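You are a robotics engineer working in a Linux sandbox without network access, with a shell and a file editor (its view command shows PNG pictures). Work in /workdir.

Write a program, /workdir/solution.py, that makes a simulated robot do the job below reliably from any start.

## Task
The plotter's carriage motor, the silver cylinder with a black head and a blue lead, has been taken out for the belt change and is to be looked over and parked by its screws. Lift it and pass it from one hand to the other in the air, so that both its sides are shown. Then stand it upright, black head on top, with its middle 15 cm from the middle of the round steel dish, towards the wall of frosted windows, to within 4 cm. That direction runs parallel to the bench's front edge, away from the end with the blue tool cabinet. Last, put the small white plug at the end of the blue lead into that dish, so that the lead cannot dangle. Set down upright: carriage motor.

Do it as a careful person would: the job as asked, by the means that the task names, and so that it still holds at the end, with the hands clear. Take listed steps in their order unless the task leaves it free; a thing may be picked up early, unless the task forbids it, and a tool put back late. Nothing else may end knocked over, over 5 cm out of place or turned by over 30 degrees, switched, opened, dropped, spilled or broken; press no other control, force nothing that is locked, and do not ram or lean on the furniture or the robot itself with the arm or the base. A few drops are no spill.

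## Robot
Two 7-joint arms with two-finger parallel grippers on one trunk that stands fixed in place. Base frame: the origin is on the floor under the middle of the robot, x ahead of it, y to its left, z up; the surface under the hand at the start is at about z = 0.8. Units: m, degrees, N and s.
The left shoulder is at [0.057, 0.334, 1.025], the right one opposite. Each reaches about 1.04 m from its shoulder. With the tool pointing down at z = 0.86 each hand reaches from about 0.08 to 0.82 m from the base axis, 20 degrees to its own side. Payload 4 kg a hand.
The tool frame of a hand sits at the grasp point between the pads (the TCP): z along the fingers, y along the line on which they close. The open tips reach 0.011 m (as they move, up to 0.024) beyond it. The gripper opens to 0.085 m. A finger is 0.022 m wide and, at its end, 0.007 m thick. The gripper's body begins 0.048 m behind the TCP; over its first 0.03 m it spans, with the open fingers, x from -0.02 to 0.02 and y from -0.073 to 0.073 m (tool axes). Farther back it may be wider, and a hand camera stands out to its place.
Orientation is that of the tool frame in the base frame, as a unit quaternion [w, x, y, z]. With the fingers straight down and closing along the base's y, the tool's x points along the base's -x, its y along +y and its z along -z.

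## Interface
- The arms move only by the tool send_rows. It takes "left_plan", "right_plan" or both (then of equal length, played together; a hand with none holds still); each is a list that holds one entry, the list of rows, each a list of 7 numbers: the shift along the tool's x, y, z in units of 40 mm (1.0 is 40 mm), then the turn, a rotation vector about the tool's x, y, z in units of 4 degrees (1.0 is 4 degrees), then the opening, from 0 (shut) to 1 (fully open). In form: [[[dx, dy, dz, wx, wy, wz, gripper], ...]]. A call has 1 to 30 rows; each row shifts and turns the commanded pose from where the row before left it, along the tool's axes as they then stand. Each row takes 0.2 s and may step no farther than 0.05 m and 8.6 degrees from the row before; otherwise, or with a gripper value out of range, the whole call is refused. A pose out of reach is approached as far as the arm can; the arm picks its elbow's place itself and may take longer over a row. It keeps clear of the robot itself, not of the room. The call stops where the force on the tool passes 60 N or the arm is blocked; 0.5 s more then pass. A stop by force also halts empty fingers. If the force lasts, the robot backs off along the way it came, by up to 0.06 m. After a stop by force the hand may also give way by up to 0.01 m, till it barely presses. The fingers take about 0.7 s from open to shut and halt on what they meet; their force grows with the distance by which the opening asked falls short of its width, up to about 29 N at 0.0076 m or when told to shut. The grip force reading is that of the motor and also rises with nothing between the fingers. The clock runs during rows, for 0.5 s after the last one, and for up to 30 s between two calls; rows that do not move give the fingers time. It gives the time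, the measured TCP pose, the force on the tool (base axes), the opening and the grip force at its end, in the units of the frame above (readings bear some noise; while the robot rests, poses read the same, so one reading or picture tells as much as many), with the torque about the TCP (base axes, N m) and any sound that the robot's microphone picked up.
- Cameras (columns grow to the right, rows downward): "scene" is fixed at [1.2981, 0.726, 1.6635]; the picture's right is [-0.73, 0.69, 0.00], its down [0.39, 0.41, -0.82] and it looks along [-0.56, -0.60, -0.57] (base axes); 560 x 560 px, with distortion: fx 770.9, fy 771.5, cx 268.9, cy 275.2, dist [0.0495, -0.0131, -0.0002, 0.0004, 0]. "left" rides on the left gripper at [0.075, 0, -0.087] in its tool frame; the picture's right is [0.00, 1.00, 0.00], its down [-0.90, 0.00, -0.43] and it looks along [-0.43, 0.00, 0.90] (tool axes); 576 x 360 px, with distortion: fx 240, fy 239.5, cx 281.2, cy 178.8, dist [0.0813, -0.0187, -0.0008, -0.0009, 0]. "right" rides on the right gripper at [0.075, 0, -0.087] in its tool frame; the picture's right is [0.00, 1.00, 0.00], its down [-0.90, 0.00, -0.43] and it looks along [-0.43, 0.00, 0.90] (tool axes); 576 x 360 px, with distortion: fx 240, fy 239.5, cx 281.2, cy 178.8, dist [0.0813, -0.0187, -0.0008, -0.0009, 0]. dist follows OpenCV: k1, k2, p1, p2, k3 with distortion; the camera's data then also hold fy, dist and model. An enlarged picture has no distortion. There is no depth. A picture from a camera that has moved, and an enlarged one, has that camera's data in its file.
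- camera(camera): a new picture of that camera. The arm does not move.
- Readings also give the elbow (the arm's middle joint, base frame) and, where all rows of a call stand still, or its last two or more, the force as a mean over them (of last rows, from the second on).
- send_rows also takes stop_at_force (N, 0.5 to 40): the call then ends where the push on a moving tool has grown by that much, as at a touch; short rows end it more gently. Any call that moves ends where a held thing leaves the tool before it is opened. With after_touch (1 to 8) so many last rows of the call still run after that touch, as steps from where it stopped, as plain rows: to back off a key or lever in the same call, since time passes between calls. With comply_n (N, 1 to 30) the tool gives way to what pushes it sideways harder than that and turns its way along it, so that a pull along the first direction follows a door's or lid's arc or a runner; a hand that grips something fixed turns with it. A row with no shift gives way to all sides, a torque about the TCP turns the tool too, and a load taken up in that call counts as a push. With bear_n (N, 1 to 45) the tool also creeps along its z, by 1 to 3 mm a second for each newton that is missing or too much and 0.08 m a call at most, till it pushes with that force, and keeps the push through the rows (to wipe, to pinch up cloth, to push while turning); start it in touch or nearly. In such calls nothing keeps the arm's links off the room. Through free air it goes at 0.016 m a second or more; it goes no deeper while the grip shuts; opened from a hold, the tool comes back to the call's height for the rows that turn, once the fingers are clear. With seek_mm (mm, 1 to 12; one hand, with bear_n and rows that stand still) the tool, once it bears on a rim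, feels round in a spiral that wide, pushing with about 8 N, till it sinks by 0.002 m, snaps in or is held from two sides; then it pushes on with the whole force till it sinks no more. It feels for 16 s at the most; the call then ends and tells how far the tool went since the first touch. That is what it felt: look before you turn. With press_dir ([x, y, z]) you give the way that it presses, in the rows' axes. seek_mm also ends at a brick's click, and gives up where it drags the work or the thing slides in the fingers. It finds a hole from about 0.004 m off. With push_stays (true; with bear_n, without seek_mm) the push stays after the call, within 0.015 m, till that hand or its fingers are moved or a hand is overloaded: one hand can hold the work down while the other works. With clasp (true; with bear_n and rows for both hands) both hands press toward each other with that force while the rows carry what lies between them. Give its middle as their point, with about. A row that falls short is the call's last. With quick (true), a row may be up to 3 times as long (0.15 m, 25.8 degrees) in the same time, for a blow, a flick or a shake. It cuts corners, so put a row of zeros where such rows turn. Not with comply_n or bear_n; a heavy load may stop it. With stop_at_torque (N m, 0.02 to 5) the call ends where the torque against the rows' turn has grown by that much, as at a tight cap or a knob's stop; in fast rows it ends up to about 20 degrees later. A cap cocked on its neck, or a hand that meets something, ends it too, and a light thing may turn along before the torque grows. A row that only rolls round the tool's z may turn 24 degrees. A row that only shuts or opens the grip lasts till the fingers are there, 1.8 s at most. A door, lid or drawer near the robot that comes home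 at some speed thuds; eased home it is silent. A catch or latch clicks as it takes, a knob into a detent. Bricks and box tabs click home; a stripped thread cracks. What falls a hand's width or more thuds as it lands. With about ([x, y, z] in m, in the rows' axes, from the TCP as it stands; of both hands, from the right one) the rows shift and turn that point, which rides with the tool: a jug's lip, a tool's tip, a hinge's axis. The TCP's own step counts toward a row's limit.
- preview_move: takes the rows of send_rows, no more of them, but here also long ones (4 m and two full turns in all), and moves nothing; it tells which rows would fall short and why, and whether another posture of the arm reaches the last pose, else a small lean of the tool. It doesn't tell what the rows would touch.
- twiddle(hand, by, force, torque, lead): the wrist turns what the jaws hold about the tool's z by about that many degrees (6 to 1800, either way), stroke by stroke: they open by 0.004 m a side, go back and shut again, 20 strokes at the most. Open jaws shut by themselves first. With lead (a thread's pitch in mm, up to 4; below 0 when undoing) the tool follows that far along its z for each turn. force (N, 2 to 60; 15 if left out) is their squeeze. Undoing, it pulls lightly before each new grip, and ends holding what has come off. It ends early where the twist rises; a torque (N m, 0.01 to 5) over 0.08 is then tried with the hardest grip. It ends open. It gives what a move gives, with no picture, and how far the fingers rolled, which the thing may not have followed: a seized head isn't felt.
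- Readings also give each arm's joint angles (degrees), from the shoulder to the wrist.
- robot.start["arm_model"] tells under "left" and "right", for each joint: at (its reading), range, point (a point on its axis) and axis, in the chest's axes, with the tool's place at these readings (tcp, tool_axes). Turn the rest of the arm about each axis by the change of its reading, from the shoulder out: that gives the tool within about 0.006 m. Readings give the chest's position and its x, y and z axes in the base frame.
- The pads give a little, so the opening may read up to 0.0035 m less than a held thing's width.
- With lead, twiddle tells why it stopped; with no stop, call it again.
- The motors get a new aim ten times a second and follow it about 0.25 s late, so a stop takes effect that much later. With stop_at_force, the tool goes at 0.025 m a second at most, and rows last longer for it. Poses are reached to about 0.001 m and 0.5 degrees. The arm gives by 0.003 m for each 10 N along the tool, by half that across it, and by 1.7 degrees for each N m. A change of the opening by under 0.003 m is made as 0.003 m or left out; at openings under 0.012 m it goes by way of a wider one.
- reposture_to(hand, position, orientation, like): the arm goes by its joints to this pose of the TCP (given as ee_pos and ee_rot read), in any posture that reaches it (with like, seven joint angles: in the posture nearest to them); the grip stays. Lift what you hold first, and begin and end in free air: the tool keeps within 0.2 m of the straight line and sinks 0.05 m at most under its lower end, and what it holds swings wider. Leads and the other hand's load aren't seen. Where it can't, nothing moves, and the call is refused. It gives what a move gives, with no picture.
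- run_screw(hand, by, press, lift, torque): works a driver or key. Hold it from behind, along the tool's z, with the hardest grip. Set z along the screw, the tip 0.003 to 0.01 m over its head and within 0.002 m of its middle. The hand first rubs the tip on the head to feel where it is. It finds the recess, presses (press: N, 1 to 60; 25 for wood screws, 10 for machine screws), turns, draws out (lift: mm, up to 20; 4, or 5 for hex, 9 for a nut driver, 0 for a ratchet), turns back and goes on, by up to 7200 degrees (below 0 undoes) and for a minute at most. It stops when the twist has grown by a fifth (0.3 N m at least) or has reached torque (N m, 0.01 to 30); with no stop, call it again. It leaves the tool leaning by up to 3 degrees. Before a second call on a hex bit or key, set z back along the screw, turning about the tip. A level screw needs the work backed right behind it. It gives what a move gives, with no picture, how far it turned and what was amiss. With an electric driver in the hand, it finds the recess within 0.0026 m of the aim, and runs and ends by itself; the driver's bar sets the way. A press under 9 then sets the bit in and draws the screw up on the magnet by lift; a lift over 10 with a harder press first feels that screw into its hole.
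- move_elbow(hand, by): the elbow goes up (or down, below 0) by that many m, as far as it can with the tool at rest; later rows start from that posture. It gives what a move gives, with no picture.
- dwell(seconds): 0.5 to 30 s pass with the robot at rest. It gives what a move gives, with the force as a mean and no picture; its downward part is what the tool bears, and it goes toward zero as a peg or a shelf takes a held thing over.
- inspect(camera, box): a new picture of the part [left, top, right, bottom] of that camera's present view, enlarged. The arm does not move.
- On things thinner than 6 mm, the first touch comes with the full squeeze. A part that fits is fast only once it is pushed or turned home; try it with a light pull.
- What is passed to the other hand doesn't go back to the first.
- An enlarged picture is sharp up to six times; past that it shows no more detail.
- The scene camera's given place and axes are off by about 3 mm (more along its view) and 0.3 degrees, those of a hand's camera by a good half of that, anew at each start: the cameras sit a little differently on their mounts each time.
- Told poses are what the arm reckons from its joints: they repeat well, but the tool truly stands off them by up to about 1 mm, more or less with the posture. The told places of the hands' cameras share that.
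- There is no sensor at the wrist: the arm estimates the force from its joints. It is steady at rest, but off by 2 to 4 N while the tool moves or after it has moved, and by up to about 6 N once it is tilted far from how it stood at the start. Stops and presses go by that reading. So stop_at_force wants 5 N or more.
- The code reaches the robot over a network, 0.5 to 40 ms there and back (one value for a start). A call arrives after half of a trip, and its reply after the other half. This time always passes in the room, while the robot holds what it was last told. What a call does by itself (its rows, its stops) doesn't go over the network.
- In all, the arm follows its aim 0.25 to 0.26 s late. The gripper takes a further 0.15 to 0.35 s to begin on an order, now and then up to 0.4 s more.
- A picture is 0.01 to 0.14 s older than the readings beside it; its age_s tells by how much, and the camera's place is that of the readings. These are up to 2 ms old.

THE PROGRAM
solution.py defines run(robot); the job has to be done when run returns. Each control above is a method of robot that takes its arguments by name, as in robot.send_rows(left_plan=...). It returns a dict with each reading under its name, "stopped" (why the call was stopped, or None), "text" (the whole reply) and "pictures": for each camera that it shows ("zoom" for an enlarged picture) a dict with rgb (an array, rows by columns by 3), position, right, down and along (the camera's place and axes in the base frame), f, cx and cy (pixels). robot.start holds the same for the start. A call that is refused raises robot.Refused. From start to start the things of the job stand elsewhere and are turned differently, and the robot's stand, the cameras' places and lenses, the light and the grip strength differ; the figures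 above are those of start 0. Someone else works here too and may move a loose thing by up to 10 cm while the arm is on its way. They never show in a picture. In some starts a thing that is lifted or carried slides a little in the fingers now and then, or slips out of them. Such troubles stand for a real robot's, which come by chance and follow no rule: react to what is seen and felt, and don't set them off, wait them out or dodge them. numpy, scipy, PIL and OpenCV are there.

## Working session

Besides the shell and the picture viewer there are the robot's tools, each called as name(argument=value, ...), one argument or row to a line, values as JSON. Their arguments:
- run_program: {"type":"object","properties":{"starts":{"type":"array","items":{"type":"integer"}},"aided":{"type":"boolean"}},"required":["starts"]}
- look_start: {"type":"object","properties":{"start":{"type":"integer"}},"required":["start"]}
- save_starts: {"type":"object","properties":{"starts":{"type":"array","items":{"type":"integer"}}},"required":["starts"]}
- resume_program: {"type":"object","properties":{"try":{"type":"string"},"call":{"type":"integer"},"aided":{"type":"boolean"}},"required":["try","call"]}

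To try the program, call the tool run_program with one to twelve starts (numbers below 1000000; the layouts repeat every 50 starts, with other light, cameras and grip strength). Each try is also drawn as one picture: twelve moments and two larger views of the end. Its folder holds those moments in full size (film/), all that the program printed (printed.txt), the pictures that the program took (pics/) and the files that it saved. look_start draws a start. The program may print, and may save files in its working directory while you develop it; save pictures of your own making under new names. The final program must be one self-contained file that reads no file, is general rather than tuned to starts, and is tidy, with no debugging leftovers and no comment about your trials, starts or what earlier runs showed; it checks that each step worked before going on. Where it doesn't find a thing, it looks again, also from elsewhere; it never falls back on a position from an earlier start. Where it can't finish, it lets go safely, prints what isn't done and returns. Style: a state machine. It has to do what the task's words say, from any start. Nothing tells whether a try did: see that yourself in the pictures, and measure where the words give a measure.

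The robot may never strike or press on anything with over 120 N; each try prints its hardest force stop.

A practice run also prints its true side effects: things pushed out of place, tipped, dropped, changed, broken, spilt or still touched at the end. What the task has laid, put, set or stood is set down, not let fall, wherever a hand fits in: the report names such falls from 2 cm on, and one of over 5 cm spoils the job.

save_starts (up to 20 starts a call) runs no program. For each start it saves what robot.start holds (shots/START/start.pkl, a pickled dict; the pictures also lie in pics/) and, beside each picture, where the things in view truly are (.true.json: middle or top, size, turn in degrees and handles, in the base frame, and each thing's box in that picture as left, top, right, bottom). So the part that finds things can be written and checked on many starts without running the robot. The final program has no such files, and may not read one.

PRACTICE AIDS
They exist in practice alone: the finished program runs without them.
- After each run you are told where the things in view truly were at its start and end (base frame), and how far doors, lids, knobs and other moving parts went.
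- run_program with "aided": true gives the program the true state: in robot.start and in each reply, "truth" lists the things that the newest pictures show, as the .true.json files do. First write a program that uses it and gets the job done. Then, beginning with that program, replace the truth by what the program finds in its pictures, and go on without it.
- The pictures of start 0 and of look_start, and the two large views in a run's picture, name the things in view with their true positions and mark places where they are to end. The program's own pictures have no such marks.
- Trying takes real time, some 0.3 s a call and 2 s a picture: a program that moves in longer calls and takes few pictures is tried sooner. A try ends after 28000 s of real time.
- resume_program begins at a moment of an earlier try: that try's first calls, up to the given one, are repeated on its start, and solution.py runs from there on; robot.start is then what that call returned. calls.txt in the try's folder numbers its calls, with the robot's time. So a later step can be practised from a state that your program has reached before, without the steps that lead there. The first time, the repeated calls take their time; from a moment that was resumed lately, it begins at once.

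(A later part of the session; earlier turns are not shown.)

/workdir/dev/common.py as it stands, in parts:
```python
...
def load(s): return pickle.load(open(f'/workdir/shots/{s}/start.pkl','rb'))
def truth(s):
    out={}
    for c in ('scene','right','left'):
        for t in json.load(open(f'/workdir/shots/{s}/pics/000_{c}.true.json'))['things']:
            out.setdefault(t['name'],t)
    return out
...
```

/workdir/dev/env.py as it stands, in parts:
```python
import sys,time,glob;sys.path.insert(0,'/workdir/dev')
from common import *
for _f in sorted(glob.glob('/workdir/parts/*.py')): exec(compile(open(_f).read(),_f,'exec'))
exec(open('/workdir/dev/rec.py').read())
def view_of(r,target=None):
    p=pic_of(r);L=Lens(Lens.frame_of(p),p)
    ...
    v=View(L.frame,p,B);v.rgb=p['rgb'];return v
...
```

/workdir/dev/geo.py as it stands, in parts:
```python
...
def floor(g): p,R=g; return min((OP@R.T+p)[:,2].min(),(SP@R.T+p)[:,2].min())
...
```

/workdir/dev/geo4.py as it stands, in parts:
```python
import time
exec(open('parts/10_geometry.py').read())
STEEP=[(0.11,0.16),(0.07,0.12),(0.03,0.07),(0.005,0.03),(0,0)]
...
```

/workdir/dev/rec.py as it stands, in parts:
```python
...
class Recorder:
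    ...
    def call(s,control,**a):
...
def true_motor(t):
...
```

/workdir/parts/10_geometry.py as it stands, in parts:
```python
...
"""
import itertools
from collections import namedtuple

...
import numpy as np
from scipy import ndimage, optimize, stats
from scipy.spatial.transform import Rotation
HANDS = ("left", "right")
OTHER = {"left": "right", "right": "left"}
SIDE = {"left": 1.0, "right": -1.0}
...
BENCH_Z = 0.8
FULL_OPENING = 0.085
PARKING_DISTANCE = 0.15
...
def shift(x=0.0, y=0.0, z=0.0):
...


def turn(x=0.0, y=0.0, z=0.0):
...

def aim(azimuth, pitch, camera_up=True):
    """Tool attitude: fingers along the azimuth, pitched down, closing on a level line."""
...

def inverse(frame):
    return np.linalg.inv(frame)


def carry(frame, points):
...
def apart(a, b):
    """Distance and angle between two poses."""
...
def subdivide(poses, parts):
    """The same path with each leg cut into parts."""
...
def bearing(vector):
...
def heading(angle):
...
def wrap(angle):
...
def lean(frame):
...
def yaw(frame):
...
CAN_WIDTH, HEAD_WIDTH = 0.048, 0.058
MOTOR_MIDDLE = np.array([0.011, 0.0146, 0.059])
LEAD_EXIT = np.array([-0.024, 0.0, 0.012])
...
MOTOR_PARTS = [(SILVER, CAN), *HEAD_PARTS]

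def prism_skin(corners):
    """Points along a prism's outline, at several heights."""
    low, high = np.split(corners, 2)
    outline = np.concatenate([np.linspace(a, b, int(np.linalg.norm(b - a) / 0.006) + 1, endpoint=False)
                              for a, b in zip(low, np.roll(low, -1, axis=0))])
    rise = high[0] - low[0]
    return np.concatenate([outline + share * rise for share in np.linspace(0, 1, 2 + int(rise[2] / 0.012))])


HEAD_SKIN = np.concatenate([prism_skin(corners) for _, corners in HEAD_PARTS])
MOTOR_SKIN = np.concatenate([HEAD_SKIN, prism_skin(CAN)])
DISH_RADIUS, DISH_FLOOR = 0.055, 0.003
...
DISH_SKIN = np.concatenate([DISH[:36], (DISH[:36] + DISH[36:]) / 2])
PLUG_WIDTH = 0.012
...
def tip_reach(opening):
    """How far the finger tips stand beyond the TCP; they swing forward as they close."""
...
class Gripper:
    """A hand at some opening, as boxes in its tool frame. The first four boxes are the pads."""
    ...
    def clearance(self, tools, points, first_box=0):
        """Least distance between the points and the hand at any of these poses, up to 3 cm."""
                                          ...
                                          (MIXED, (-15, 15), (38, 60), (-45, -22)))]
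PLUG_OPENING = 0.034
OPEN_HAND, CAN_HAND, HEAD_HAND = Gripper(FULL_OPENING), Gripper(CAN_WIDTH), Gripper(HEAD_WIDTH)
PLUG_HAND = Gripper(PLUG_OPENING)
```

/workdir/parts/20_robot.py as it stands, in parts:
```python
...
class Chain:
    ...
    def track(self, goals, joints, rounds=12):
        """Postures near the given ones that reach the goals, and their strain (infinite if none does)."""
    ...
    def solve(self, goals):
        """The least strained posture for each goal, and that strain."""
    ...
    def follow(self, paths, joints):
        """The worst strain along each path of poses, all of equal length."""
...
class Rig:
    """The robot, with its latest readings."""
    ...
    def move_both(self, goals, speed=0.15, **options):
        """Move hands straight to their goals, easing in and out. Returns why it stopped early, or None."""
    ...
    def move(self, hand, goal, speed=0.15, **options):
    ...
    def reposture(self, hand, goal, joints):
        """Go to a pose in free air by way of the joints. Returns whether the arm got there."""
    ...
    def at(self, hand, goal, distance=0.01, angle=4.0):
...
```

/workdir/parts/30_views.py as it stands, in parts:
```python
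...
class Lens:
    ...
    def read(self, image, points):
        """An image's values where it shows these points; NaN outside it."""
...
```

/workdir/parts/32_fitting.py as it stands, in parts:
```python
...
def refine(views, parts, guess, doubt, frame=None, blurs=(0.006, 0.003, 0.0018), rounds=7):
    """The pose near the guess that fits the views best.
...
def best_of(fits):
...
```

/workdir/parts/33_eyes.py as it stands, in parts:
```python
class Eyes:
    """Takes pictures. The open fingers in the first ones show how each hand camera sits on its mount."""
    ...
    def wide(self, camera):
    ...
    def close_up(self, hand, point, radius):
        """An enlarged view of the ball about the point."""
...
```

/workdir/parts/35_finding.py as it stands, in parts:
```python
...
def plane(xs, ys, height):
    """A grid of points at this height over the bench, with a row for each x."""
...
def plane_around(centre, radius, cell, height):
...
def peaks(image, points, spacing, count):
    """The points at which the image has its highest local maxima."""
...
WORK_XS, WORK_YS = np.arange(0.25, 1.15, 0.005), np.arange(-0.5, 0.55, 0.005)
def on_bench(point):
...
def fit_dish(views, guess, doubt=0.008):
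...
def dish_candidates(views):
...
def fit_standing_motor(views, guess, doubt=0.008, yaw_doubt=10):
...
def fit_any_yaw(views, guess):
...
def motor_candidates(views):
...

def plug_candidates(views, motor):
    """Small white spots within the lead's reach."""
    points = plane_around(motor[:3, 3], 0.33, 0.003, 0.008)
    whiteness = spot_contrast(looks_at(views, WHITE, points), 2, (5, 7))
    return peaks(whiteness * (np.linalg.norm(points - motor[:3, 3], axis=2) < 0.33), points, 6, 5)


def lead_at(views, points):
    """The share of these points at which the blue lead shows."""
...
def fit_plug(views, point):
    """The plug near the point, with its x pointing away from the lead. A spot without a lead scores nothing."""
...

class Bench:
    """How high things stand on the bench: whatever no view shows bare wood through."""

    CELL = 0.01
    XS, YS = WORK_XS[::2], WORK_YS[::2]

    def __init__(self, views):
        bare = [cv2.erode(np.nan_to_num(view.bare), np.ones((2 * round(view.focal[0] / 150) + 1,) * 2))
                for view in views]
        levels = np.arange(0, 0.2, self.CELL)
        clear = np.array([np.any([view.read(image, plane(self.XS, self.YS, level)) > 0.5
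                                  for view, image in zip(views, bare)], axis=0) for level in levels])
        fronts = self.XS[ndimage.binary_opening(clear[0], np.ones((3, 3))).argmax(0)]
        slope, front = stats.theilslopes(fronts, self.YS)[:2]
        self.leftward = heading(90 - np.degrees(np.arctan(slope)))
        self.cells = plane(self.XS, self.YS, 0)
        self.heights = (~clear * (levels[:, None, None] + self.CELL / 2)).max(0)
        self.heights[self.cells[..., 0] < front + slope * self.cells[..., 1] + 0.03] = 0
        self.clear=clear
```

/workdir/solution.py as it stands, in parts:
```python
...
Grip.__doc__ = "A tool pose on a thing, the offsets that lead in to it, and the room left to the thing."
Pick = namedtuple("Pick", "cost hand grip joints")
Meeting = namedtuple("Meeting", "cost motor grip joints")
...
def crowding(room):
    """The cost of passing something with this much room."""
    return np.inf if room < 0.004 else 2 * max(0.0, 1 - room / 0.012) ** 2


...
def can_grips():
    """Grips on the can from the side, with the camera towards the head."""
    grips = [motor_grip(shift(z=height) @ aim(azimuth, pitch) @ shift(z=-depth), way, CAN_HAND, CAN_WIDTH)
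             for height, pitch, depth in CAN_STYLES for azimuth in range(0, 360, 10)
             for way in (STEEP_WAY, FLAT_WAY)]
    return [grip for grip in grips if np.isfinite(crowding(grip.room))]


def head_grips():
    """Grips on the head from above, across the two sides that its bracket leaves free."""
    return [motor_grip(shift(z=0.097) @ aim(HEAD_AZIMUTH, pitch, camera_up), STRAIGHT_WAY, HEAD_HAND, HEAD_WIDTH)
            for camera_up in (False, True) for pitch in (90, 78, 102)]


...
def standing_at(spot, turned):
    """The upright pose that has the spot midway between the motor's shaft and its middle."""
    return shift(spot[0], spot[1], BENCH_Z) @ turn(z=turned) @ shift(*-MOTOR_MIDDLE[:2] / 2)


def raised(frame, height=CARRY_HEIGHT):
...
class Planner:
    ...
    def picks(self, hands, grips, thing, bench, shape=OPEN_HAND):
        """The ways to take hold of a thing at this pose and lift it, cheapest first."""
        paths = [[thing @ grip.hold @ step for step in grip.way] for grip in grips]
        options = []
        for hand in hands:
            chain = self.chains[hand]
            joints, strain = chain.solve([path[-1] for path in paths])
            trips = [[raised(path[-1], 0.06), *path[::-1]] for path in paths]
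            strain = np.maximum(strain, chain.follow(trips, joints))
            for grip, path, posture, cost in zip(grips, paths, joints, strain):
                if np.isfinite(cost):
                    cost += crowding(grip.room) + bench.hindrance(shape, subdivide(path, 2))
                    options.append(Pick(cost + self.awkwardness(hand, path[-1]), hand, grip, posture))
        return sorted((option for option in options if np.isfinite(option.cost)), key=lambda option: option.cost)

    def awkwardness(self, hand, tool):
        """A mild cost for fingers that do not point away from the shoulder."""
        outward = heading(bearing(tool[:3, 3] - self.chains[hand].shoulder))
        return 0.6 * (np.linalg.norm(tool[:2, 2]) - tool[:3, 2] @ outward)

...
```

View /workdir/view/a.png

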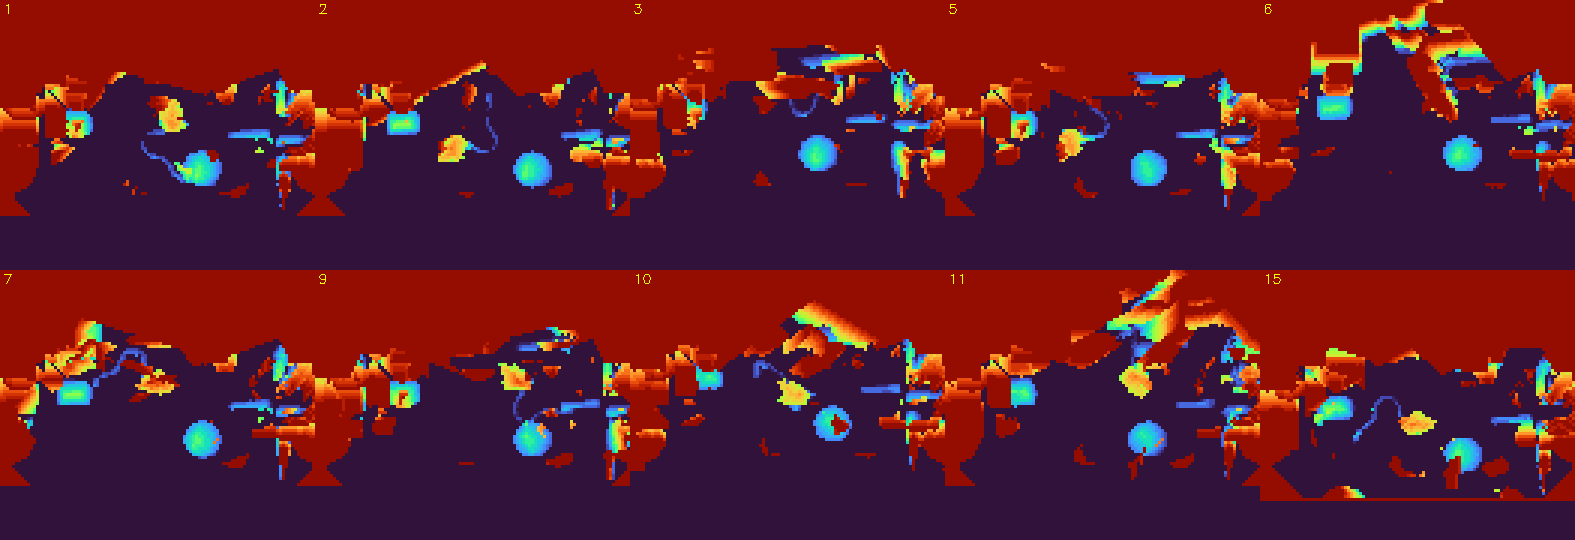

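```bash
cd /workdir && python - <<'E'
s=open('parts/35_finding.py').read()
s=s[:s.index('class Bench:')]
s=s.replace('''def plug_candidates(''','''def seated(hold):
    """What becomes of a hold on the can when the motor slides down until its head rests on the fingers."""
    return shift(hold[0, 3], hold[1, 3], 0.068) @ aim(bearing(hold[:3, 2]), 0)


def fit_held_motor(views, tool, hold):
    """Where the motor is now, given the hold that the hand last had on it."""
    holds = [hold] if on_head(hold) else subdivide([hold, seated(hold)], 2)
    return best_of(refine(views, MOTOR_PARTS, tool @ inverse(guess), (0.005, 0.0015, 0.005, 3, 5, 3), tool)
                   for guess in holds)


def plug_candidates(''')
s+='''def lead_in_dish(views, dish):
    """Whether the blue lead shows well inside the rim of the dish, in each of the views."""
    points = plane_around(dish[:3, 3], DISH_RADIUS, 0.001, 0.018)
    inside = points[np.linalg.norm(points - dish[:3, 3], axis=2) < DISH_RADIUS - 0.008][None]
    return all(lead_at([view], inside) > 0.0008 for view in views)


def free_places(views, dish):
    """The smoothest places on the floor of the dish, which are those away from the screws."""
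    points = plane_around(dish[:3, 3], DISH_RADIUS, 0.001, 0.007)
    radius = np.linalg.norm((points - dish[:3, 3])[..., :2], axis=2)
    lights = [np.nan_to_num(view.read(view.light, points)) for view in views]
    detail = sum(np.abs(light - cv2.medianBlur(light, 5)) + np.abs(light - cv2.GaussianBlur(light, (0, 0), 3))
                 for light in lights)
    clutter = cv2.GaussianBlur(detail * (radius < 0.034), (0, 0), 8)
    return peaks((1 - clutter / clutter.max()) * (radius < 0.022), points, 8, 3)


class Bench:
    """The bench's front edge, and how high things stand on it: whatever no view shows bare wood through."""

    CELL = 0.01
    CELLS = plane(WORK_XS[::2], WORK_YS[::2], 0)

    def __init__(self, views):
        bare = [cv2.erode(np.nan_to_num(view.bare), np.ones((2 * round(view.focal[0] / 150) + 1,) * 2))
                for view in views]
        clear = [np.any([view.read(image, self.CELLS + (0, 0, level)) > 0.5 for view, image in zip(views, bare)], 0)
                 for level in np.arange(0, 0.2, self.CELL)]
        x, y = self.CELLS[..., 0], self.CELLS[..., 1]
        slope, front = stats.theilslopes(x[ndimage.binary_opening(clear[0], np.ones((3, 3))).argmax(0), 0], y[0])[:2]
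        self.leftward = heading(90 - np.degrees(np.arctan(slope)))
        self.heights, solid = np.zeros(x.shape), x > front + slope * y + 0.04
        for index, layer in enumerate(clear):
            solid = ndimage.binary_dilation(solid) & ~layer
            self.heights[solid] = (index + 0.5) * self.CELL
        self.things = {}

    def forget(self, points, margin):
        """Clear the cells around these points."""
        distance = spatial.cKDTree(points[:, :2]).query(self.CELLS[..., :2])[0]
        self.heights[distance < margin] = 0

    def hindrance(self, shape, tools):
        """The cost of having the hand at these poses."""
        points = np.concatenate([carry(tool, shape.skin) for tool in tools])
        points = points[points[:, 2] < BENCH_Z + 0.23]
        tops = np.where(self.heights > self.CELL, self.heights, -0.004)
        cells = ((points - self.CELLS[0, 0])[:, :2] / self.CELL).T
        under = ndimage.map_coordinates(ndimage.maximum_filter(tops, 3), cells, order=0, mode="nearest")
        return crowding(min([(points[:, 2] - BENCH_Z - under).min(initial=1.0),
                             *(shape.clearance(tools, skin) for skin in self.things.values())]))
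'''
open('parts/35_finding.py','w').write(s)
s=open('parts/10_geometry.py').read()
s=s.replace('from scipy import ndimage, optimize, stats','from scipy import ndimage, optimize, spatial, stats').replace('import itertools\nfrom collections import namedtuple','import enum\nimport itertools\nfrom collections import Counter, namedtuple')
s=s.replace('''def inverse(frame):''','''def raised(frame, height):
    return shift(z=height) @ frame


def inverse(frame):''')
s=s.replace('''def prism_skin(''','''def on_head(hold):
    """Whether this pose of a tool on the motor holds its head rather than its can."""
    return hold[2, 3] > 0.082


def prism_skin(''')
s=s.replace("PLUG_HAND = Gripper(PLUG_OPENING)","PLUG_HAND, LAYING_HAND = Gripper(PLUG_OPENING), Gripper(LAYING_OPENING)").replace("PLUG_OPENING = 0.034","PLUG_OPENING, LAYING_OPENING = 0.034, 0.021")
open('parts/10_geometry.py','w').write(s)
E
cat > parts/40_planning.py <<'E'


# ------------------------------------------------------------------------------------- planning

Grip = namedtuple("Grip", "cost hold way")            # a tool pose on a thing, and the offsets that lead in to it
Pick = namedtuple("Pick", "cost hand grip joints")
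Lay = namedtuple("Lay", "plug_bearing final_yaw")     # where the lead is laid out, and the yaw that suits it
Route = namedtuple("Route", "cost lay path handover")  # path: poses of the motor; handover: the other hand's Pick
Trip = namedtuple("Trip", "cost path")                # path: poses of the tool

STRAIGHT_WAY = [shift(z=-back) for back in (0.10, 0.07, 0.045, 0.02, 0.0)]
FLAT_WAY = [shift(up, 0, -back) for up, back in ((0.11, 0.18), (0.05, 0.13), (0.005, 0.08), (0, 0.04), (0, 0))]
STEEP_WAY = [shift(up, 0, -back) for up, back in ((0.11, 0.16), (0.06, 0.11), (0.03, 0.07), (0.008, 0.035), (0, 0))]
CAN_STYLES = ((0.044, 12, 0.012), (0.036, 18, 0.008), (0.032, 27, 0.006))    # height, pitch, distance from the axis
HEAD_AZIMUTH = 62
LAYS = (Lay(-10, 135), Lay(112, -10))
CARRY_HEIGHT, HANG_HEIGHT, TOUCH_HEIGHT = 0.10, 0.33, 0.24
PLUG_DISTANCE = 0.17


def crowding(room):
    """The cost of passing something with this much room."""
    return np.inf if room < 0.004 else 2 * max(0.0, 1 - room / 0.012) ** 2


def ranked(options):
    return sorted((option for option in options if option and np.isfinite(option.cost)), key=lambda option: option.cost)


def cheapest(options):
    return next(iter(ranked(options)), None)


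def motor_grip(hold, way, extra=0.0):
    room = min(OPEN_HAND.clearance([hold @ step for step in subdivide(way, 2)], MOTOR_SKIN),
               1.0 if on_head(hold) else CAN_HAND.clearance([hold], HEAD_SKIN))
    return Grip(crowding(room) + extra, hold, way)


def can_grips():
    """Grips on the can from the side, with the camera towards the head."""
    return ranked(motor_grip(shift(z=height) @ aim(azimuth, pitch) @ shift(z=-depth), way)
                  for height, pitch, depth in CAN_STYLES for azimuth in range(0, 360, 10)
                  for way in (STEEP_WAY, FLAT_WAY))


def head_grips():
    """Grips on the head from above, across the two sides that its bracket leaves free."""
    return ranked(motor_grip(shift(z=height) @ aim(HEAD_AZIMUTH, pitch, camera_up), STRAIGHT_WAY, extra)
                  for height, extra in ((0.097, 0), (0.104, 1)) for camera_up in (False, True) for pitch in (90, 78, 102))


def plug_grips():
    """Grips across the plug, upright or leaning along it, with the finger tips just off the bench."""
    grips = []
    for pitch in (90, 75, 60, 48):
        sine, cosine = np.sin(np.radians(pitch)), np.cos(np.radians(pitch))
        low = tip_reach(PLUG_WIDTH) * sine + 0.011 * cosine
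        grips += [Grip((90 - pitch) / 60, shift(*-heading(azimuth) * 0.8 * (low - 0.006) * cosine / sine)
                       @ raised(aim(azimuth, pitch, camera_up), low + 0.002), STRAIGHT_WAY)
                  for azimuth in (0, 180) for camera_up in (True, False)]
    return grips


def way_out(hold, sink=0.0):
    """Tool poses, in the motor's frame, by which the opened hand leaves it."""
    if on_head(hold):
        return [hold, raised(hold, 0.07)]
    return [raised(hold, -sink), shift(*-0.10 * heading(bearing(hold[:3, 2]))) @ raised(hold, -sink)]


def sharing_cost(giving, grip):
    """The cost of one hand coming in to the head while the other holds the can and then leaves it."""
    return grip.cost + crowding(min(
        OPEN_HAND.clearance([grip.hold @ step for step in grip.way], carry(giving, CAN_HAND.skin)),
        OPEN_HAND.clearance(subdivide(way_out(giving, 0.008), 3), carry(grip.hold, HEAD_HAND.skin))))


def lead_cost(lay, turned):
    """The cost of a yaw at which the lead would have to pass under the can to reach the plug."""
    return (wrap(lay.plug_bearing - turned - 165) / 75) ** 4


def standing_at(spot, turned):
    """The upright pose that has the spot midway between the motor's shaft and its middle."""
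    return on_bench(spot) @ turn(z=turned) @ shift(*-MOTOR_MIDDLE[:2] / 2)


class Planner:
    """Chooses hands, grips and paths, by reach and by the room they leave."""

    def __init__(self, chains):
        self.chains, self.bench, self.spot = chains, None, None
        self.can_grips, self.head_grips, self.plug_grips = can_grips(), head_grips(), plug_grips()

    def strains(self, hand, paths, joints):
        return self.chains[hand].follow(paths, np.tile(joints, (len(paths), 1)))

    def awkwardness(self, hand, tool):
        """A mild cost for fingers that do not point away from the shoulder."""
        outward = heading(bearing(tool[:3, 3] - self.chains[hand].shoulder))
        return 0.6 * (np.linalg.norm(tool[:2, 2]) - tool[:3, 2] @ outward)

    def picks(self, hand, grips, thing, shape):
        """The ways to take hold of a thing at this pose and lift it, cheapest first."""
        paths = [[thing @ grip.hold @ step for step in grip.way] for grip in grips]
        joints, strains = self.chains[hand].solve([path[-1] for path in paths])
        strains = np.maximum(strains, self.chains[hand].follow([[raised(path[-1], 0.06), *path[::-1]] for path in paths],
                                                               joints))
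        return ranked(Pick(strain + grip.cost + self.awkwardness(hand, path[-1])
                           + self.bench.hindrance(shape, subdivide(path, 2)), hand, grip, posture)
                      for grip, path, posture, strain in zip(grips, paths, joints, strains) if np.isfinite(strain))

    def stand(self, hand, hold, motor, joints, lay):
        """The best way to stand the held motor at the spot, coming in low from the side of the plug."""
        run_up = shift(*0.03 * heading(lay.plug_bearing))
        ends = [standing_at(self.spot, turned) for turned in range(0, 360, 15) if lead_cost(lay, turned) < 6]
        paths = [[*subdivide([motor @ hold, raised(run_up @ end @ hold, 0.06)], 4)[1:],
                  *(end @ tool for tool in way_out(hold))] for end in ends]
        return cheapest(Trip(strain + lead_cost(lay, yaw(end)) + (wrap(yaw(end) - lay.final_yaw) / 60) ** 2
                             + self.bench.hindrance(OPEN_HAND, path[-2:]),
                             [raised(run_up @ end, 0.06), raised(run_up @ end, 0.025), raised(end, 0.02), end])
                        for end, path, strain in zip(ends, paths, self.strains(hand, paths, joints))
                        if np.isfinite(strain))

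    def hangs(self, hand, hold, motor, joints, endings):
        """Routes that lift the lead clear of the bench, lay it out and end in the air near the spot.

        An ending is a distance from the spot towards the plug and a tilt towards the other arm.
        """
        across = heading(bearing(self.chains[OTHER[hand]].shoulder - self.spot) + 90)
        top = raised(motor, BENCH_Z + HANG_HEIGHT - motor[2, 3])
        routes = []
        for lay, turned in itertools.product(LAYS, range(0, 360, 15)):
            outward = heading(lay.plug_bearing)
            over = on_bench(self.spot + PLUG_DISTANCE * outward) @ turn(z=turned) @ shift(*-2 * LEAD_EXIT[:2])
            swing = apart(motor, over)[1]
            if lead_cost(lay, turned) < 4 and swing < 130:
                for distance, tilt in endings:
                    end = raised(on_bench(self.spot + distance * outward), CARRY_HEIGHT) @ turn(*tilt * across) @ turn(z=turned)
                    cost = lead_cost(lay, turned) + tilt / 60 + swing / 200 + self.awkwardness(hand, end @ hold)
                    routes.append(Route(cost, lay, [top, raised(over, HANG_HEIGHT), raised(over, TOUCH_HEIGHT), end], None))
        paths = [[step @ hold for step in [*subdivide(route.path[:2], 3), *route.path[2:]]]
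                 + [route.path[-1] @ way_out(hold)[-1]] for route in routes]
        return ranked(route._replace(cost=route.cost + strain)
                      for route, strain in zip(routes, self.strains(hand, paths, joints) if routes else []))

    def route_to_pass(self, giver, hold, motor, joints):
        """The best route to a place where the other hand can take the head and stand the motor."""
        taker = OTHER[giver]
        grips = ranked(grip._replace(cost=sharing_cost(hold, grip)) for grip in self.head_grips)[:5]
        routes = self.hangs(giver, hold, motor, joints, ((0.05, 0), (0, 0), (0.03, 12), (0, 22)))[:40] if grips else []
        if not routes:
            return None
        options = []
        for grip in grips:
            postures, strains = self.chains[taker].solve([route.path[-1] @ grip.hold @ grip.way[0] for route in routes])
            offers = ranked(route._replace(cost=route.cost + grip.cost + strain, handover=Pick(0, taker, grip, posture))
                            for route, posture, strain in zip(routes, postures, strains))
            for offer in offers[:2]:
                stand = self.stand(taker, grip.hold, offer.path[-1], offer.handover.joints, offer.lay)
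                options.append(stand and offer._replace(cost=offer.cost + stand.cost))
        return cheapest(options)

    def route_to_stand(self, hand, hold, motor, joints):
        """The best route after which the same hand can stand the motor."""
        options = []
        for route in self.hangs(hand, hold, motor, joints, ((0.05, 0),))[:4]:
            posture = self.chains[hand].track((route.path[-1] @ hold)[None], joints[None], 30)[0][0]
            stand = self.stand(hand, hold, route.path[-1], posture, route.lay)
            options.append(stand and route._replace(cost=route.cost + stand.cost))
        return cheapest(options)

    def motor_pick(self, hands, motor, to_pass):
        """The best pick of the motor from which a route goes on."""
        find_route, options = self.route_to_pass if to_pass else self.route_to_stand, []
        for hand in hands:
            picks = self.picks(hand, self.can_grips, motor, OPEN_HAND)[:30]
            if to_pass:
                picks = ranked(pick._replace(cost=pick.cost + self.partner_cost(pick.grip.hold)
                                             + min(self.partner_cost(seated(pick.grip.hold)), 3) / 3) for pick in picks)
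            for pick in picks[:4]:
                route = find_route(hand, pick.grip.hold, motor, pick.joints)
                if route:
                    options.append(pick._replace(cost=pick.cost + route.cost))
                    break
        return cheapest(options)

    def partner_cost(self, hold):
        return min(sharing_cost(hold, grip) for grip in self.head_grips)

    def plug_trip(self, hand, hold, plug, joints, motor, places):
        """The best way to carry the plug to one of the places, round the side of the motor that the lead is on."""
        trips, shares = [], np.linspace(0, 1, 7)
        for rank, place in enumerate(places):
            ends = [point - motor[:3, 3] for point in (plug[:3, 3], place)]
            angles = np.linspace(*[(bearing(end) - yaw(motor) - 10) % 360 + yaw(motor) + 10 for end in ends], len(shares))
            radii = np.linspace(*[np.linalg.norm(end[:2]) for end in ends], len(shares))
            radii[1:-1] = np.maximum(radii[1:-1], 0.13)
            for turned in range(-180, 181, 20):
                path = [raised(on_bench(motor[:3, 3] + radius * heading(angle)), 0.05) @ turn(z=yaw(plug) + share * turned) @ hold
                        for share, angle, radius in zip(shares, angles, radii)]
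                cost = 0.4 * rank + (wrap(yaw(plug) + turned - angles[-1]) / 90) ** 2 + abs(turned) / 360
                trips.append(Trip(cost, [*path, raised(path[-1], DISH_FLOOR + 0.011 - 0.05)]))
        strains = self.strains(hand, [trip.path for trip in trips], joints)
        trips = ranked(trip._replace(cost=trip.cost + strain) for trip, strain in zip(trips, strains))
        return cheapest(trip._replace(cost=trip.cost + self.bench.hindrance(LAYING_HAND, trip.path)) for trip in trips[:30])

    def plug_pick(self, plug, motor, dish, preferred):
        """The best pick of the plug from which it can be carried to the dish."""
        options = []
        for pick in [pick for hand in HANDS for pick in self.picks(hand, self.plug_grips, plug, PLUG_HAND)[:4]]:
            trip = self.plug_trip(pick.hand, pick.grip.hold, plug, pick.joints, motor, [dish[:3, 3]])
            options.append(trip and pick._replace(cost=pick.cost + trip.cost + (pick.hand != preferred)))
        return cheapest(options)
E
cat > parts/50_job.py <<'E'


# ------------------------------------------------------------------------------------------ job

SAFE_Z = 1.08
PARK = {hand: shift(0.40, SIDE[hand] * 0.48, 1.16) @ aim(-SIDE[hand] * 45, 34) for hand in HANDS}
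MOTOR_SEEN, DISH_SEEN, PLUG_SEEN = 0.25, 0.25, 0.3     # the least scores of fits that are believed


class Arms:
    """The moves that the steps of the job are made of."""

    def __init__(self, rig, eyes):
        self.rig, self.eyes = rig, eyes

    def rise(self, hand):
        tool = self.rig.tool(hand)
        if tool[2, 3] < SAFE_Z - 0.01:
            self.rig.move(hand, raised(tool, SAFE_Z - tool[2, 3]))

    def travel(self, hand, goal, joints=None):
        """Take an empty hand over everything on the bench to the goal. Returns whether it got there."""
        if self.rig.at(hand, goal):
            return True
        self.rise(hand)
        chain, above = self.rig.chains[hand], raised(goal, max(0.0, SAFE_Z - goal[2, 3]))
        postures, _ = chain.solve([above]) if joints is None else chain.track(above[None], joints[None], 20)
        if not self.rig.reposture(hand, above, postures[0]):
            self.rig.move(hand, above)
        if self.rig.at(hand, above, 0.05, 10) and not self.rig.at(hand, goal):
            self.rig.move(hand, goal, 0.1)
        return self.rig.at(hand, goal)

    def park(self, *hands):
        for hand in hands:
            self.travel(hand, PARK[hand])
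            if self.rig.openings[hand] < 1:
                self.rig.grip(hand, FULL_OPENING)

    def overview(self, variation):
        """Wide views of the whole bench, from the fixed camera and from three places of each hand."""
        self.park(*HANDS)
        views = [self.eyes.wide(camera) for camera in ("scene", *HANDS)]
        for x in (0.70, 0.48):
            self.rig.move_both({hand: shift(x + 0.03 * variation, SIDE[hand] * (0.17 + 0.05 * abs(variation)), 1.15)
                                @ aim(-SIDE[hand] * 12, 58) for hand in HANDS}, 0.2)
            views += [self.eyes.wide(hand) for hand in HANDS]
        return views

    def watch(self, point, radius, variation):
        """Enlarged views of the point from both sides."""
        goals = {}
        for hand in HANDS:
            azimuth = -SIDE[hand] * 52 + 14 * variation
            eye = point - 0.47 * (aim(azimuth, 60)[:3, 2])
            goals[hand] = shift(*eye) @ aim(azimuth, 48) @ shift(*-self.eyes.mounts[hand][:3, 3])
        self.rig.move_both(goals, 0.2)
        return [self.eyes.close_up(hand, point, radius) for hand in HANDS]

    def approach(self, pick, thing, locate, looks):
        """Come in along the grip's way, with a look at some of its steps.

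        locate gives the thing's pose from an earlier one, or None if it is no longer there.
        Returns the thing's pose; if it has gone or something is in the way, backs out and returns None.
        """
        hand, grip, passed = pick.hand, pick.grip, []
        for index, step in enumerate(grip.way):
            goal = thing @ grip.hold @ step
            last = index == len(grip.way) - 1
            self.rig.move(hand, goal, 0.025 if last else 0.08, **{"stop_at_force": 8} if last else {})
            seen = locate(thing) if index in looks else thing
            if seen is None or not self.rig.at(hand, goal, 0.006):
                for tool in reversed(passed):
                    self.rig.move(hand, tool, 0.08)
                return None
            passed.append(goal)
            thing = seen if index < len(grip.way) - 2 else thing
        return thing

    def holds(self, hand, least, most):
        return least < self.rig.width(hand) < most

    def lower(self, hand, height):
        """Go down until what the hand holds touches, which is expected with the tool at this height."""
        for _ in range(4):
            tool = self.rig.tool(hand)
            stopped = self.rig.move(hand, raised(tool, min(height - tool[2, 3], 0) - 0.012), 0.025, stop_at_force=5)
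            now = self.rig.tool(hand)[2, 3]
            if stopped and (now < height + 0.003 or tool[2, 3] - now < 0.0015):
                return True
        return False

    def let_go(self, hand, motor, sink=0.0):
        """Ease the fingers off the motor and draw the hand away."""
        width, hold = self.rig.width(hand), inverse(motor) @ self.rig.tool(hand)
        self.rig.grip(hand, *(width + more for more in (0.002, 0.002, 0.002, 0.008, 0.014, 0.02)))
        for tool in way_out(hold, sink):
            self.rig.move(hand, motor @ tool, 0.06)


class State(enum.Enum):
    SURVEY = enum.auto()
    FETCH_MOTOR = enum.auto()
    CARRY_MOTOR = enum.auto()
    PASS_MOTOR = enum.auto()
    STAND_MOTOR = enum.auto()
    FETCH_PLUG = enum.auto()
    LAY_PLUG = enum.auto()
    GIVE_UP = enum.auto()
    END = enum.auto()


class Job:
    """The state machine. Each state is a method of its name that returns the next state.

    Whatever goes wrong leads back to SURVEY, which looks at the bench afresh and decides what is left to do.
    """

    MOST_VISITS = 12

    def __init__(self, robot):
        self.rig = Rig(robot)
        self.eyes = Eyes(self.rig)
        self.arms, self.planner = Arms(self.rig, self.eyes), Planner(self.rig.chains)
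        self.visits = Counter()
        self.motor = self.dish = self.plug = None       # poses, as last seen
        self.hand = self.hold = None                    # the hand that holds something, and its pose on that thing
        self.receiver = None                            # the hand to which the motor has been passed
        self.route = None
        self.parked = self.plug_in_dish = False

    def run(self):
        state = State.SURVEY
        while state is not State.END:
            self.visits[state] += 1
            if self.visits[state] > self.MOST_VISITS:
                state = State.GIVE_UP
            state = getattr(self, state.name.lower())()

    # ------------------------------------------------------------------------------- looking

    def set_dish(self, dish):
        self.dish = dish
        self.planner.spot = dish[:3, 3] + PARKING_DISTANCE * self.planner.bench.leftward
        self.planner.bench.things["dish"] = carry(dish, DISH_SKIN)

    def find_dish(self, views, variation):
        for candidate in sorted(dish_candidates(views), key=lambda fit: -fit.score)[:2]:
            close = self.arms.watch(carry(candidate.pose, (0, 0, 0.02)), 0.09, variation)
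            fit = fit_dish(close, candidate.pose)
            if fit.score > DISH_SEEN:
                return fit.pose, close
        return None, []

    def find_motor(self, views, variation):
        for candidate in sorted(motor_candidates(views), key=lambda fit: -fit.score)[:2]:
            close = self.arms.watch(carry(candidate.pose, (0, 0, 0.07)), 0.11, variation)
            upright = best_of([fit_standing_motor(close, candidate.pose), fit_any_yaw(close, candidate.pose)])
            leaning = refine(close, MOTOR_PARTS, upright.pose, (0.004, 0.004, 0.001, 4, 4, 3))
            fit = leaning if leaning.score > upright.score + 0.04 else upright
            if fit.score > MOTOR_SEEN:
                return fit.pose
        return None

    def find_plug(self, views, variation):
        for point in plug_candidates(views, self.motor):
            fit = fit_plug(self.arms.watch(point, 0.06, variation), point)
            if fit.score > PLUG_SEEN:
                return fit.pose
        return None

    def relocate_motor(self, hand, motor):
        fit = fit_standing_motor([self.eyes.close_up(hand, carry(motor, (0, 0, 0.07)), 0.11)], motor, 0.005, 5)
        distance, angle = apart(fit.pose, motor)
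        return fit.pose if fit.score > MOTOR_SEEN and distance < 0.012 and angle < 10 else None

    def relocate_plug(self, hand, plug):
        fit = fit_plug([self.eyes.close_up(hand, plug[:3, 3], 0.05)], plug[:3, 3])
        distance, angle = apart(fit.pose, plug)
        return fit.pose if fit.score > PLUG_SEEN and distance < 0.012 and angle < 25 else None

    def relocate_dish(self, hand):
        """Look at the dish again and follow it if it has been moved. Returns the view."""
        view = self.eyes.close_up(hand, carry(self.dish, (0, 0, 0.02)), 0.09)
        fit = fit_dish([view], self.dish)
        if fit.score < DISH_SEEN:
            fit = best_of(dish_candidates([self.eyes.wide(camera) for camera in ("scene", hand)]))
        if fit.score > DISH_SEEN and apart(fit.pose, self.dish)[0] > 0.008:
            self.set_dish(fit.pose)
        return view

    def held_motor(self):
        return self.rig.tool(self.hand) @ inverse(self.hold)

    def holds_motor(self):
        return self.arms.holds(self.hand, 0.04, 0.07)

    def refit_hold(self, *earlier):
        """Look how the motor sits in the hand. Returns the other hand's view of it."""
        tool, middle = self.rig.tool(self.hand), carry(self.held_motor(), (0, 0, 0.07))
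        other = self.eyes.close_up(OTHER[self.hand], middle, 0.12)
        fit = fit_held_motor([self.eyes.close_up(self.hand, middle, 0.12), other, *earlier], tool, self.hold)
        if fit.score > MOTOR_SEEN:
            self.hold = inverse(fit.pose) @ tool
        return other

    def lost(self):
        """The hand is empty after all."""
        self.hand = None
        self.rig.call("dwell", seconds=1.0)
        return State.SURVEY

    # -------------------------------------------------------------------------------- states

    def survey(self):
        """Find everything and decide what is to be done next."""
        variation = (0, 0, 1, -1)[self.visits[State.SURVEY] % 4]
        views = self.arms.overview(variation)
        self.planner.bench = bench = Bench(views)
        dish, dish_views = self.find_dish(views, variation)
        self.motor = self.find_motor(views, variation)
        if dish is None or self.motor is None:
            return State.SURVEY
        self.set_dish(dish)
        bench.forget(dish[None, :3, 3], DISH_RADIUS + 0.03)
        bench.forget(carry(self.motor, MOTOR_SKIN), 0.04)
        off_by = np.linalg.norm((standing_at(self.planner.spot, yaw(self.motor)) - self.motor)[:2, 3])
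        self.parked = self.receiver is not None and off_by < 0.022 and lean(self.motor) < 3
        if not self.parked:
            return State.FETCH_MOTOR
        self.plug = self.find_plug(views, variation) if not lead_in_dish(dish_views, dish) else None
        self.plug_in_dish = self.plug is None and lead_in_dish(dish_views, dish)
        if self.plug_in_dish:
            self.arms.park(*HANDS)
            return State.END
        return State.SURVEY if self.plug is None else State.FETCH_PLUG

    def fetch_motor(self):
        """Take the motor by its can and lift it."""
        self.planner.bench.things.pop("motor", None)
        hands = [self.receiver] if self.receiver else HANDS
        pick = self.planner.motor_pick(hands, self.motor, self.receiver is None)
        pick = pick or self.planner.motor_pick(hands, self.motor, False)
        if pick is None:
            return State.SURVEY
        hand = pick.hand
        self.arms.park(OTHER[hand])
        if not self.arms.travel(hand, self.motor @ pick.grip.hold @ pick.grip.way[0], pick.joints):
            return State.SURVEY
        motor = self.arms.approach(pick, self.motor, lambda known: self.relocate_motor(hand, known), range(5))
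        if motor is None:
            return State.SURVEY
        self.hand, self.hold = hand, inverse(motor) @ self.rig.tool(hand)
        self.rig.grip(hand, 0)
        if not self.holds_motor():
            self.rig.grip(hand, FULL_OPENING)
            for step in reversed(pick.grip.way):
                self.rig.move(hand, motor @ pick.grip.hold @ step, 0.08)
            return self.lost()
        self.rig.move(hand, raised(self.rig.tool(hand), CARRY_HEIGHT), 0.08)
        return State.CARRY_MOTOR

    def carry_motor(self):
        """Hang the lead clear of the bench, lay it out and bring the motor over its place."""
        if not self.holds_motor():
            return self.lost()
        self.refit_hold()
        self.relocate_dish(OTHER[self.hand])
        state = self.hand, self.hold, self.held_motor(), self.rig.joints(self.hand)
        self.route = self.receiver is None and self.planner.route_to_pass(*state) or self.planner.route_to_stand(*state)
        if self.route is None:
            return State.GIVE_UP
        for motor in self.route.path:
            self.rig.move(self.hand, motor @ self.hold, 0.1)
            if not self.holds_motor():
                return self.lost()
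        return State.PASS_MOTOR if self.route.handover else State.STAND_MOTOR

    def pass_motor(self):
        """The other hand takes the head; only then does the first let go of the can."""
        pick, giver = self.route.handover, self.hand
        side_view = self.refit_hold()
        motor = self.held_motor()
        if apart(motor, self.route.path[-1])[1] > 10 or np.isinf(sharing_cost(self.hold, pick.grip)):
            return State.CARRY_MOTOR

        def locate(known):
            self.refit_hold(side_view)
            distance, angle = apart(self.held_motor(), known)
            return self.held_motor() if self.holds_motor() and distance < 0.012 and angle < 8 else None

        start = motor @ pick.grip.hold @ pick.grip.way[0]
        if self.arms.travel(pick.hand, raised(start, 0.04), pick.joints):
            motor = self.arms.approach(pick, motor, locate, (0, 2))
            if motor is not None and HEAD_WIDTH - 0.005 < self.rig.grip(pick.hand, 0) < HEAD_WIDTH + 0.006:
                motor = self.held_motor()
                self.receiver = self.hand = pick.hand
                self.hold = inverse(motor) @ self.rig.tool(pick.hand)
                self.arms.let_go(giver, motor, 0.008)
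                self.arms.park(giver)
                return State.STAND_MOTOR
        self.rig.grip(pick.hand, FULL_OPENING)
        self.rig.move(pick.hand, raised(start, 0.04), 0.08)
        self.arms.park(pick.hand)
        return State.CARRY_MOTOR

    def stand_motor(self):
        """Set the motor down upright at its place."""
        hand = self.hand
        if not self.holds_motor():
            return self.lost()
        self.refit_hold()
        self.relocate_dish(OTHER[hand])
        trip = self.planner.stand(hand, self.hold, self.held_motor(), self.rig.joints(hand), self.route.lay)
        if trip is None:
            return State.GIVE_UP
        for index, motor in enumerate(trip.path[:-1]):
            self.rig.move(hand, motor @ self.hold, 0.06)
            if not self.holds_motor():
                return self.lost()
            if index == 0:
                self.refit_hold()
        if not self.arms.lower(hand, (trip.path[-1] @ self.hold)[2, 3]):
            return State.GIVE_UP
        self.arms.let_go(hand, self.held_motor())
        self.hand = None
        return State.SURVEY

    def fetch_plug(self):
        """Take the plug by its sides and lift it."""
        self.planner.bench.things["motor"] = carry(self.motor, MOTOR_SKIN)
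        self.planner.bench.forget(self.plug[None, :3, 3], 0.035)
        pick = self.planner.plug_pick(self.plug, self.motor, self.dish, self.receiver)
        if pick is None:
            return State.FETCH_MOTOR
        hand = pick.hand
        self.arms.park(OTHER[hand])
        self.rig.grip(hand, PLUG_OPENING)
        if not self.arms.travel(hand, self.plug @ pick.grip.hold @ pick.grip.way[0], pick.joints):
            return State.SURVEY
        plug = self.arms.approach(pick, self.plug, lambda known: self.relocate_plug(hand, known), (0, 2))
        if plug is None:
            return State.SURVEY
        self.hand, self.hold, self.plug = hand, pick.grip.hold, plug
        self.rig.grip(hand, 0)
        if not self.holds_plug():
            self.rig.grip(hand, PLUG_OPENING)
            return self.lost()
        self.rig.move(hand, raised(self.rig.tool(hand), 0.05), 0.06)
        return State.LAY_PLUG

    def holds_plug(self):
        return self.arms.holds(self.hand, 0.007, 0.023)

    def lay_plug(self):
        """Carry the plug round to the dish and lay it on a free part of the floor."""
        hand = self.hand
        places = free_places([self.relocate_dish(OTHER[hand])], self.dish)
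        trip = self.planner.plug_trip(hand, self.hold, self.plug, self.rig.joints(hand), self.motor,
                                      [*places, self.dish[:3, 3]])
        if trip is None:
            return State.GIVE_UP
        for tool in trip.path[:-1]:
            self.rig.move(hand, tool, 0.08)
            if not self.holds_plug():
                return self.lost()
        self.rig.move(hand, trip.path[-1], 0.025, stop_at_force=6)
        self.rig.grip(hand, *np.linspace(self.rig.width(hand) + 0.004, self.rig.width(hand) + 0.009, 3))
        self.rig.move(hand, trip.path[-2], 0.05)
        self.hand = None
        return State.SURVEY

    def give_up(self):
        print("Not done.")
        return State.END


def run(robot):
    Job(robot).run()
E
cd dev; cat > plan_test.py <<'E'
from env import *
CL=[((.015,.28),(.065,.095,.032)),((.195,.28),(.12,.17,.06)),((.175,-.19),(.025,.125,.014)),((-.025,-.312),(.02,.125,.015)),((.315,.11),(.06,.06,.18)),((.29,0.02),(.08,.08,.06)),((.28,-.17),(.08,.11,.05))]
def truth_bench(t):
    B=Bench.__new__(Bench);B.heights=np.zeros(Bench.CELLS.shape[:2]);b=np.array(t['service bench']['top'])
    for c,z in CL: B.heights[(np.abs(Bench.CELLS[...,:2]-b[:2]-c)<np.array(z[:2])/2).all(2)]=z[2]*1.5+.005
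    D=on_bench(t['steel parts dish']['centre']);B.things={'dish':carry(D,DISH_SKIN)};return B,D
class FR:
    def __init__(s,S): s.start=S
if __name__=='__main__':
  pl=None
  for s in map(int,sys.argv[1:]):
    rig=Rig(FR(load(s)));t=truth(s);t0=time.time();pl=Planner(rig.chains);pl.bench,D=truth_bench(t);pl.spot=D[:3,3]+(0,.15,0);M=true_motor(t)
    if s==0: print([rig.chains[h].solve([PARK[h]]) for h in HANDS],len(pl.can_grips),len(pl.head_grips))
    p=pl.motor_pick(HANDS,M,True);t1=time.time()
    if p is None: print(s,'NONE');continue
    r=pl.route_to_pass(p.hand,p.grip.hold,M,p.joints);H=seated(p.grip.hold);r2=pl.route_to_pass(p.hand,H,raised(M,.1)@p.grip.hold@inverse(H),p.joints)
    f=lambda r:'%.1f lay%d y%d t%d z%d'%(r.cost,r.lay[0],yaw(r.path[-1]),lean(r.path[-1]),r.handover.grip.hold[2,3]*1000) if r else 'NONE'
    print(s,p.hand[0],'az%d p%d c%.1f'%(bearing(p.grip.hold[:3,2])%360,lean(p.grip.hold)-89.5,p.cost),'|',f(r),'|',f(r2),'%.0fs'%(t1-t0))
E
export OMP_NUM_THREADS=1 OPENBLAS_NUM_THREADS=1; (python plan_test.py $(seq 0 19) > /tmp/a.txt 2>&1 &  python plan_test.py $(seq 20 39) > /tmp/b.txt 2>&1; wait; cat /tmp/a.txt /tmp/b.txt)
```

```text
[(array([[-1.4,  0.2, -0.3,  1.7, -0.9,  1.6,  2. ]]), array([0.])), (array([[-1.4,  0.2, -0.3,  1.7, -0.9,  1.6,  2. ]]), array([0.]))] 131 12
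0 l az199 p18 c1.5 | 0.7 lay-10 y164 t12 z97 | NONE 7s
1 r az50 p27 c0.9 | 0.4 lay112 y-45 t12 z97 | 1.8 lay112 y-45 t0 z104 9s
2 l az199 p18 c1.7 | 0.8 lay-10 y149 t12 z97 | 2.7 lay-10 y165 t0 z104 6s
3 r az0 p12 c2.2 | 1.0 lay112 y0 t12 z97 | 2.7 lay112 y0 t0 z104 5s
4 r az70 p18 c0.9 | 0.4 lay112 y-75 t0 z97 | 1.1 lay112 y-90 t0 z97 8s
5 r az270 p12 c2.2 | 0.7 lay-10 y150 t0 z97 | 2.3 lay-10 y165 t12 z104 4s
6 r az190 p18 c2.0 | 1.1 lay-10 y165 t12 z97 | 2.7 lay-10 y150 t0 z104 7s
7 l az100 p27 c1.1 | 0.5 lay-10 y-165 t0 z97 | 2.8 lay-10 y164 t12 z104 7s
8 l az270 p12 c3.1 | 1.5 lay112 y14 t12 z97 | 2.9 lay112 y14 t12 z104 4s
9 r az59 p27 c1.5 | 0.8 lay112 y0 t0 z97 | 1.0 lay112 y-59 t0 z97 6s
10 r az70 p27 c1.8 | 0.7 lay112 y0 t12 z97 | 1.4 lay112 y-59 t0 z97 6s
11 l az130 p12 c1.4 | 0.4 lay-10 y165 t0 z97 | 2.2 lay-10 y164 t12 z104 8s
12 l az199 p18 c1.4 | 0.7 lay-10 y164 t12 z97 | 3.0 lay-10 y164 t12 z104 6s
13 r az59 p27 c1.1 | 0.8 lay112 y0 t0 z97 | 0.9 lay112 y-59 t0 z97 8s
14 r az0 p12 c2.5 | 1.0 lay112 y0 t0 z97 | 2.7 lay112 y0 t0 z104 6s
15 l az59 p27 c0.7 | 0.4 lay-10 y-135 t0 z97 | 0.9 lay-10 y-135 t0 z97 8s
16 r az9 p18 c1.9 | 0.8 lay112 y-15 t0 z97 | 2.5 lay112 y-15 t0 z104 7s
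17 l az130 p12 c1.5 | 0.4 lay-10 y165 t0 z97 | 2.7 lay-10 y164 t12 z104 8s
18 r az80 p27 c1.2 | 0.5 lay112 y-75 t11 z97 | 2.2 lay112 y-14 t12 z104 9s
19 r az210 p12 c2.7 | 0.8 lay-10 y150 t0 z97 | 3.3 lay-10 y134 t12 z104 6s
20 l az50 p12 c1.1 | 0.6 lay-10 y-135 t0 z97 | 1.0 lay-10 y-135 t0 z97 9s
21 l az130 p12 c1.4 | 0.4 lay-10 y165 t0 z97 | 2.7 lay-10 y164 t12 z104 7s
22 r az199 p18 c1.3 | 0.5 lay-10 y165 t12 z97 | 2.5 lay-10 y-134 t12 z104 8s
23 r az270 p12 c2.2 | 0.6 lay-10 y165 t0 z97 | 2.2 lay-10 y165 t12 z104 5s
24 l az199 p18 c1.7 | 0.8 lay-10 y164 t12 z97 | 2.6 lay-10 y165 t0 z104 6s
25 r az59 p27 c0.8 | 0.6 lay112 y-45 t0 z97 | 1.4 lay112 y0 t0 z97 8s
26 r az9 p18 c1.9 | 0.9 lay112 y0 t0 z97 | 2.5 lay112 y-15 t0 z104 5s
27 l az59 p27 c0.8 | 0.7 lay-10 y-135 t0 z97 | 1.2 lay-10 y-149 t0 z97 8s
28 r az199 p18 c1.4 | 0.6 lay-10 y150 t12 z97 | NONE 8s
29 r az9 p18 c2.0 | 0.8 lay112 y-15 t0 z97 | 2.5 lay112 y-15 t0 z104 5s
30 l az270 p12 c3.1 | 1.5 lay112 y14 t12 z97 | 2.9 lay112 y14 t12 z104 5s
31 l az100 p27 c1.4 | 0.5 lay-10 y-165 t0 z97 | 6.2 lay-10 y179 t12 z104 8s
32 r az199 p18 c1.9 | 0.8 lay-10 y149 t12 z97 | 3.3 lay-10 y149 t12 z104 7s
33 l az119 p12 c1.2 | 0.3 lay-10 y180 t0 z97 | 2.2 lay-10 y180 t0 z104 8s
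34 l az70 p27 c1.0 | 0.5 lay-10 y-134 t12 z97 | 1.4 lay-10 y-149 t0 z97 8s
35 r az290 p12 c2.5 | 0.8 lay-10 y135 t0 z97 | 2.5 lay-10 y149 t12 z104 4s
36 l az59 p27 c0.9 | 0.7 lay-10 y-149 t0 z97 | 1.0 lay112 y-45 t0 z97 9s
37 r az270 p12 c2.3 | 0.7 lay-10 y150 t0 z97 | 2.4 lay-10 y165 t12 z104 5s
38 r az19 p18 c1.8 | 0.9 lay112 y0 t12 z97 | 2.7 lay112 y-15 t0 z104 8s
39 r az290 p12 c2.9 | 1.1 lay-10 y149 t12 z97 | NONE 4s
```

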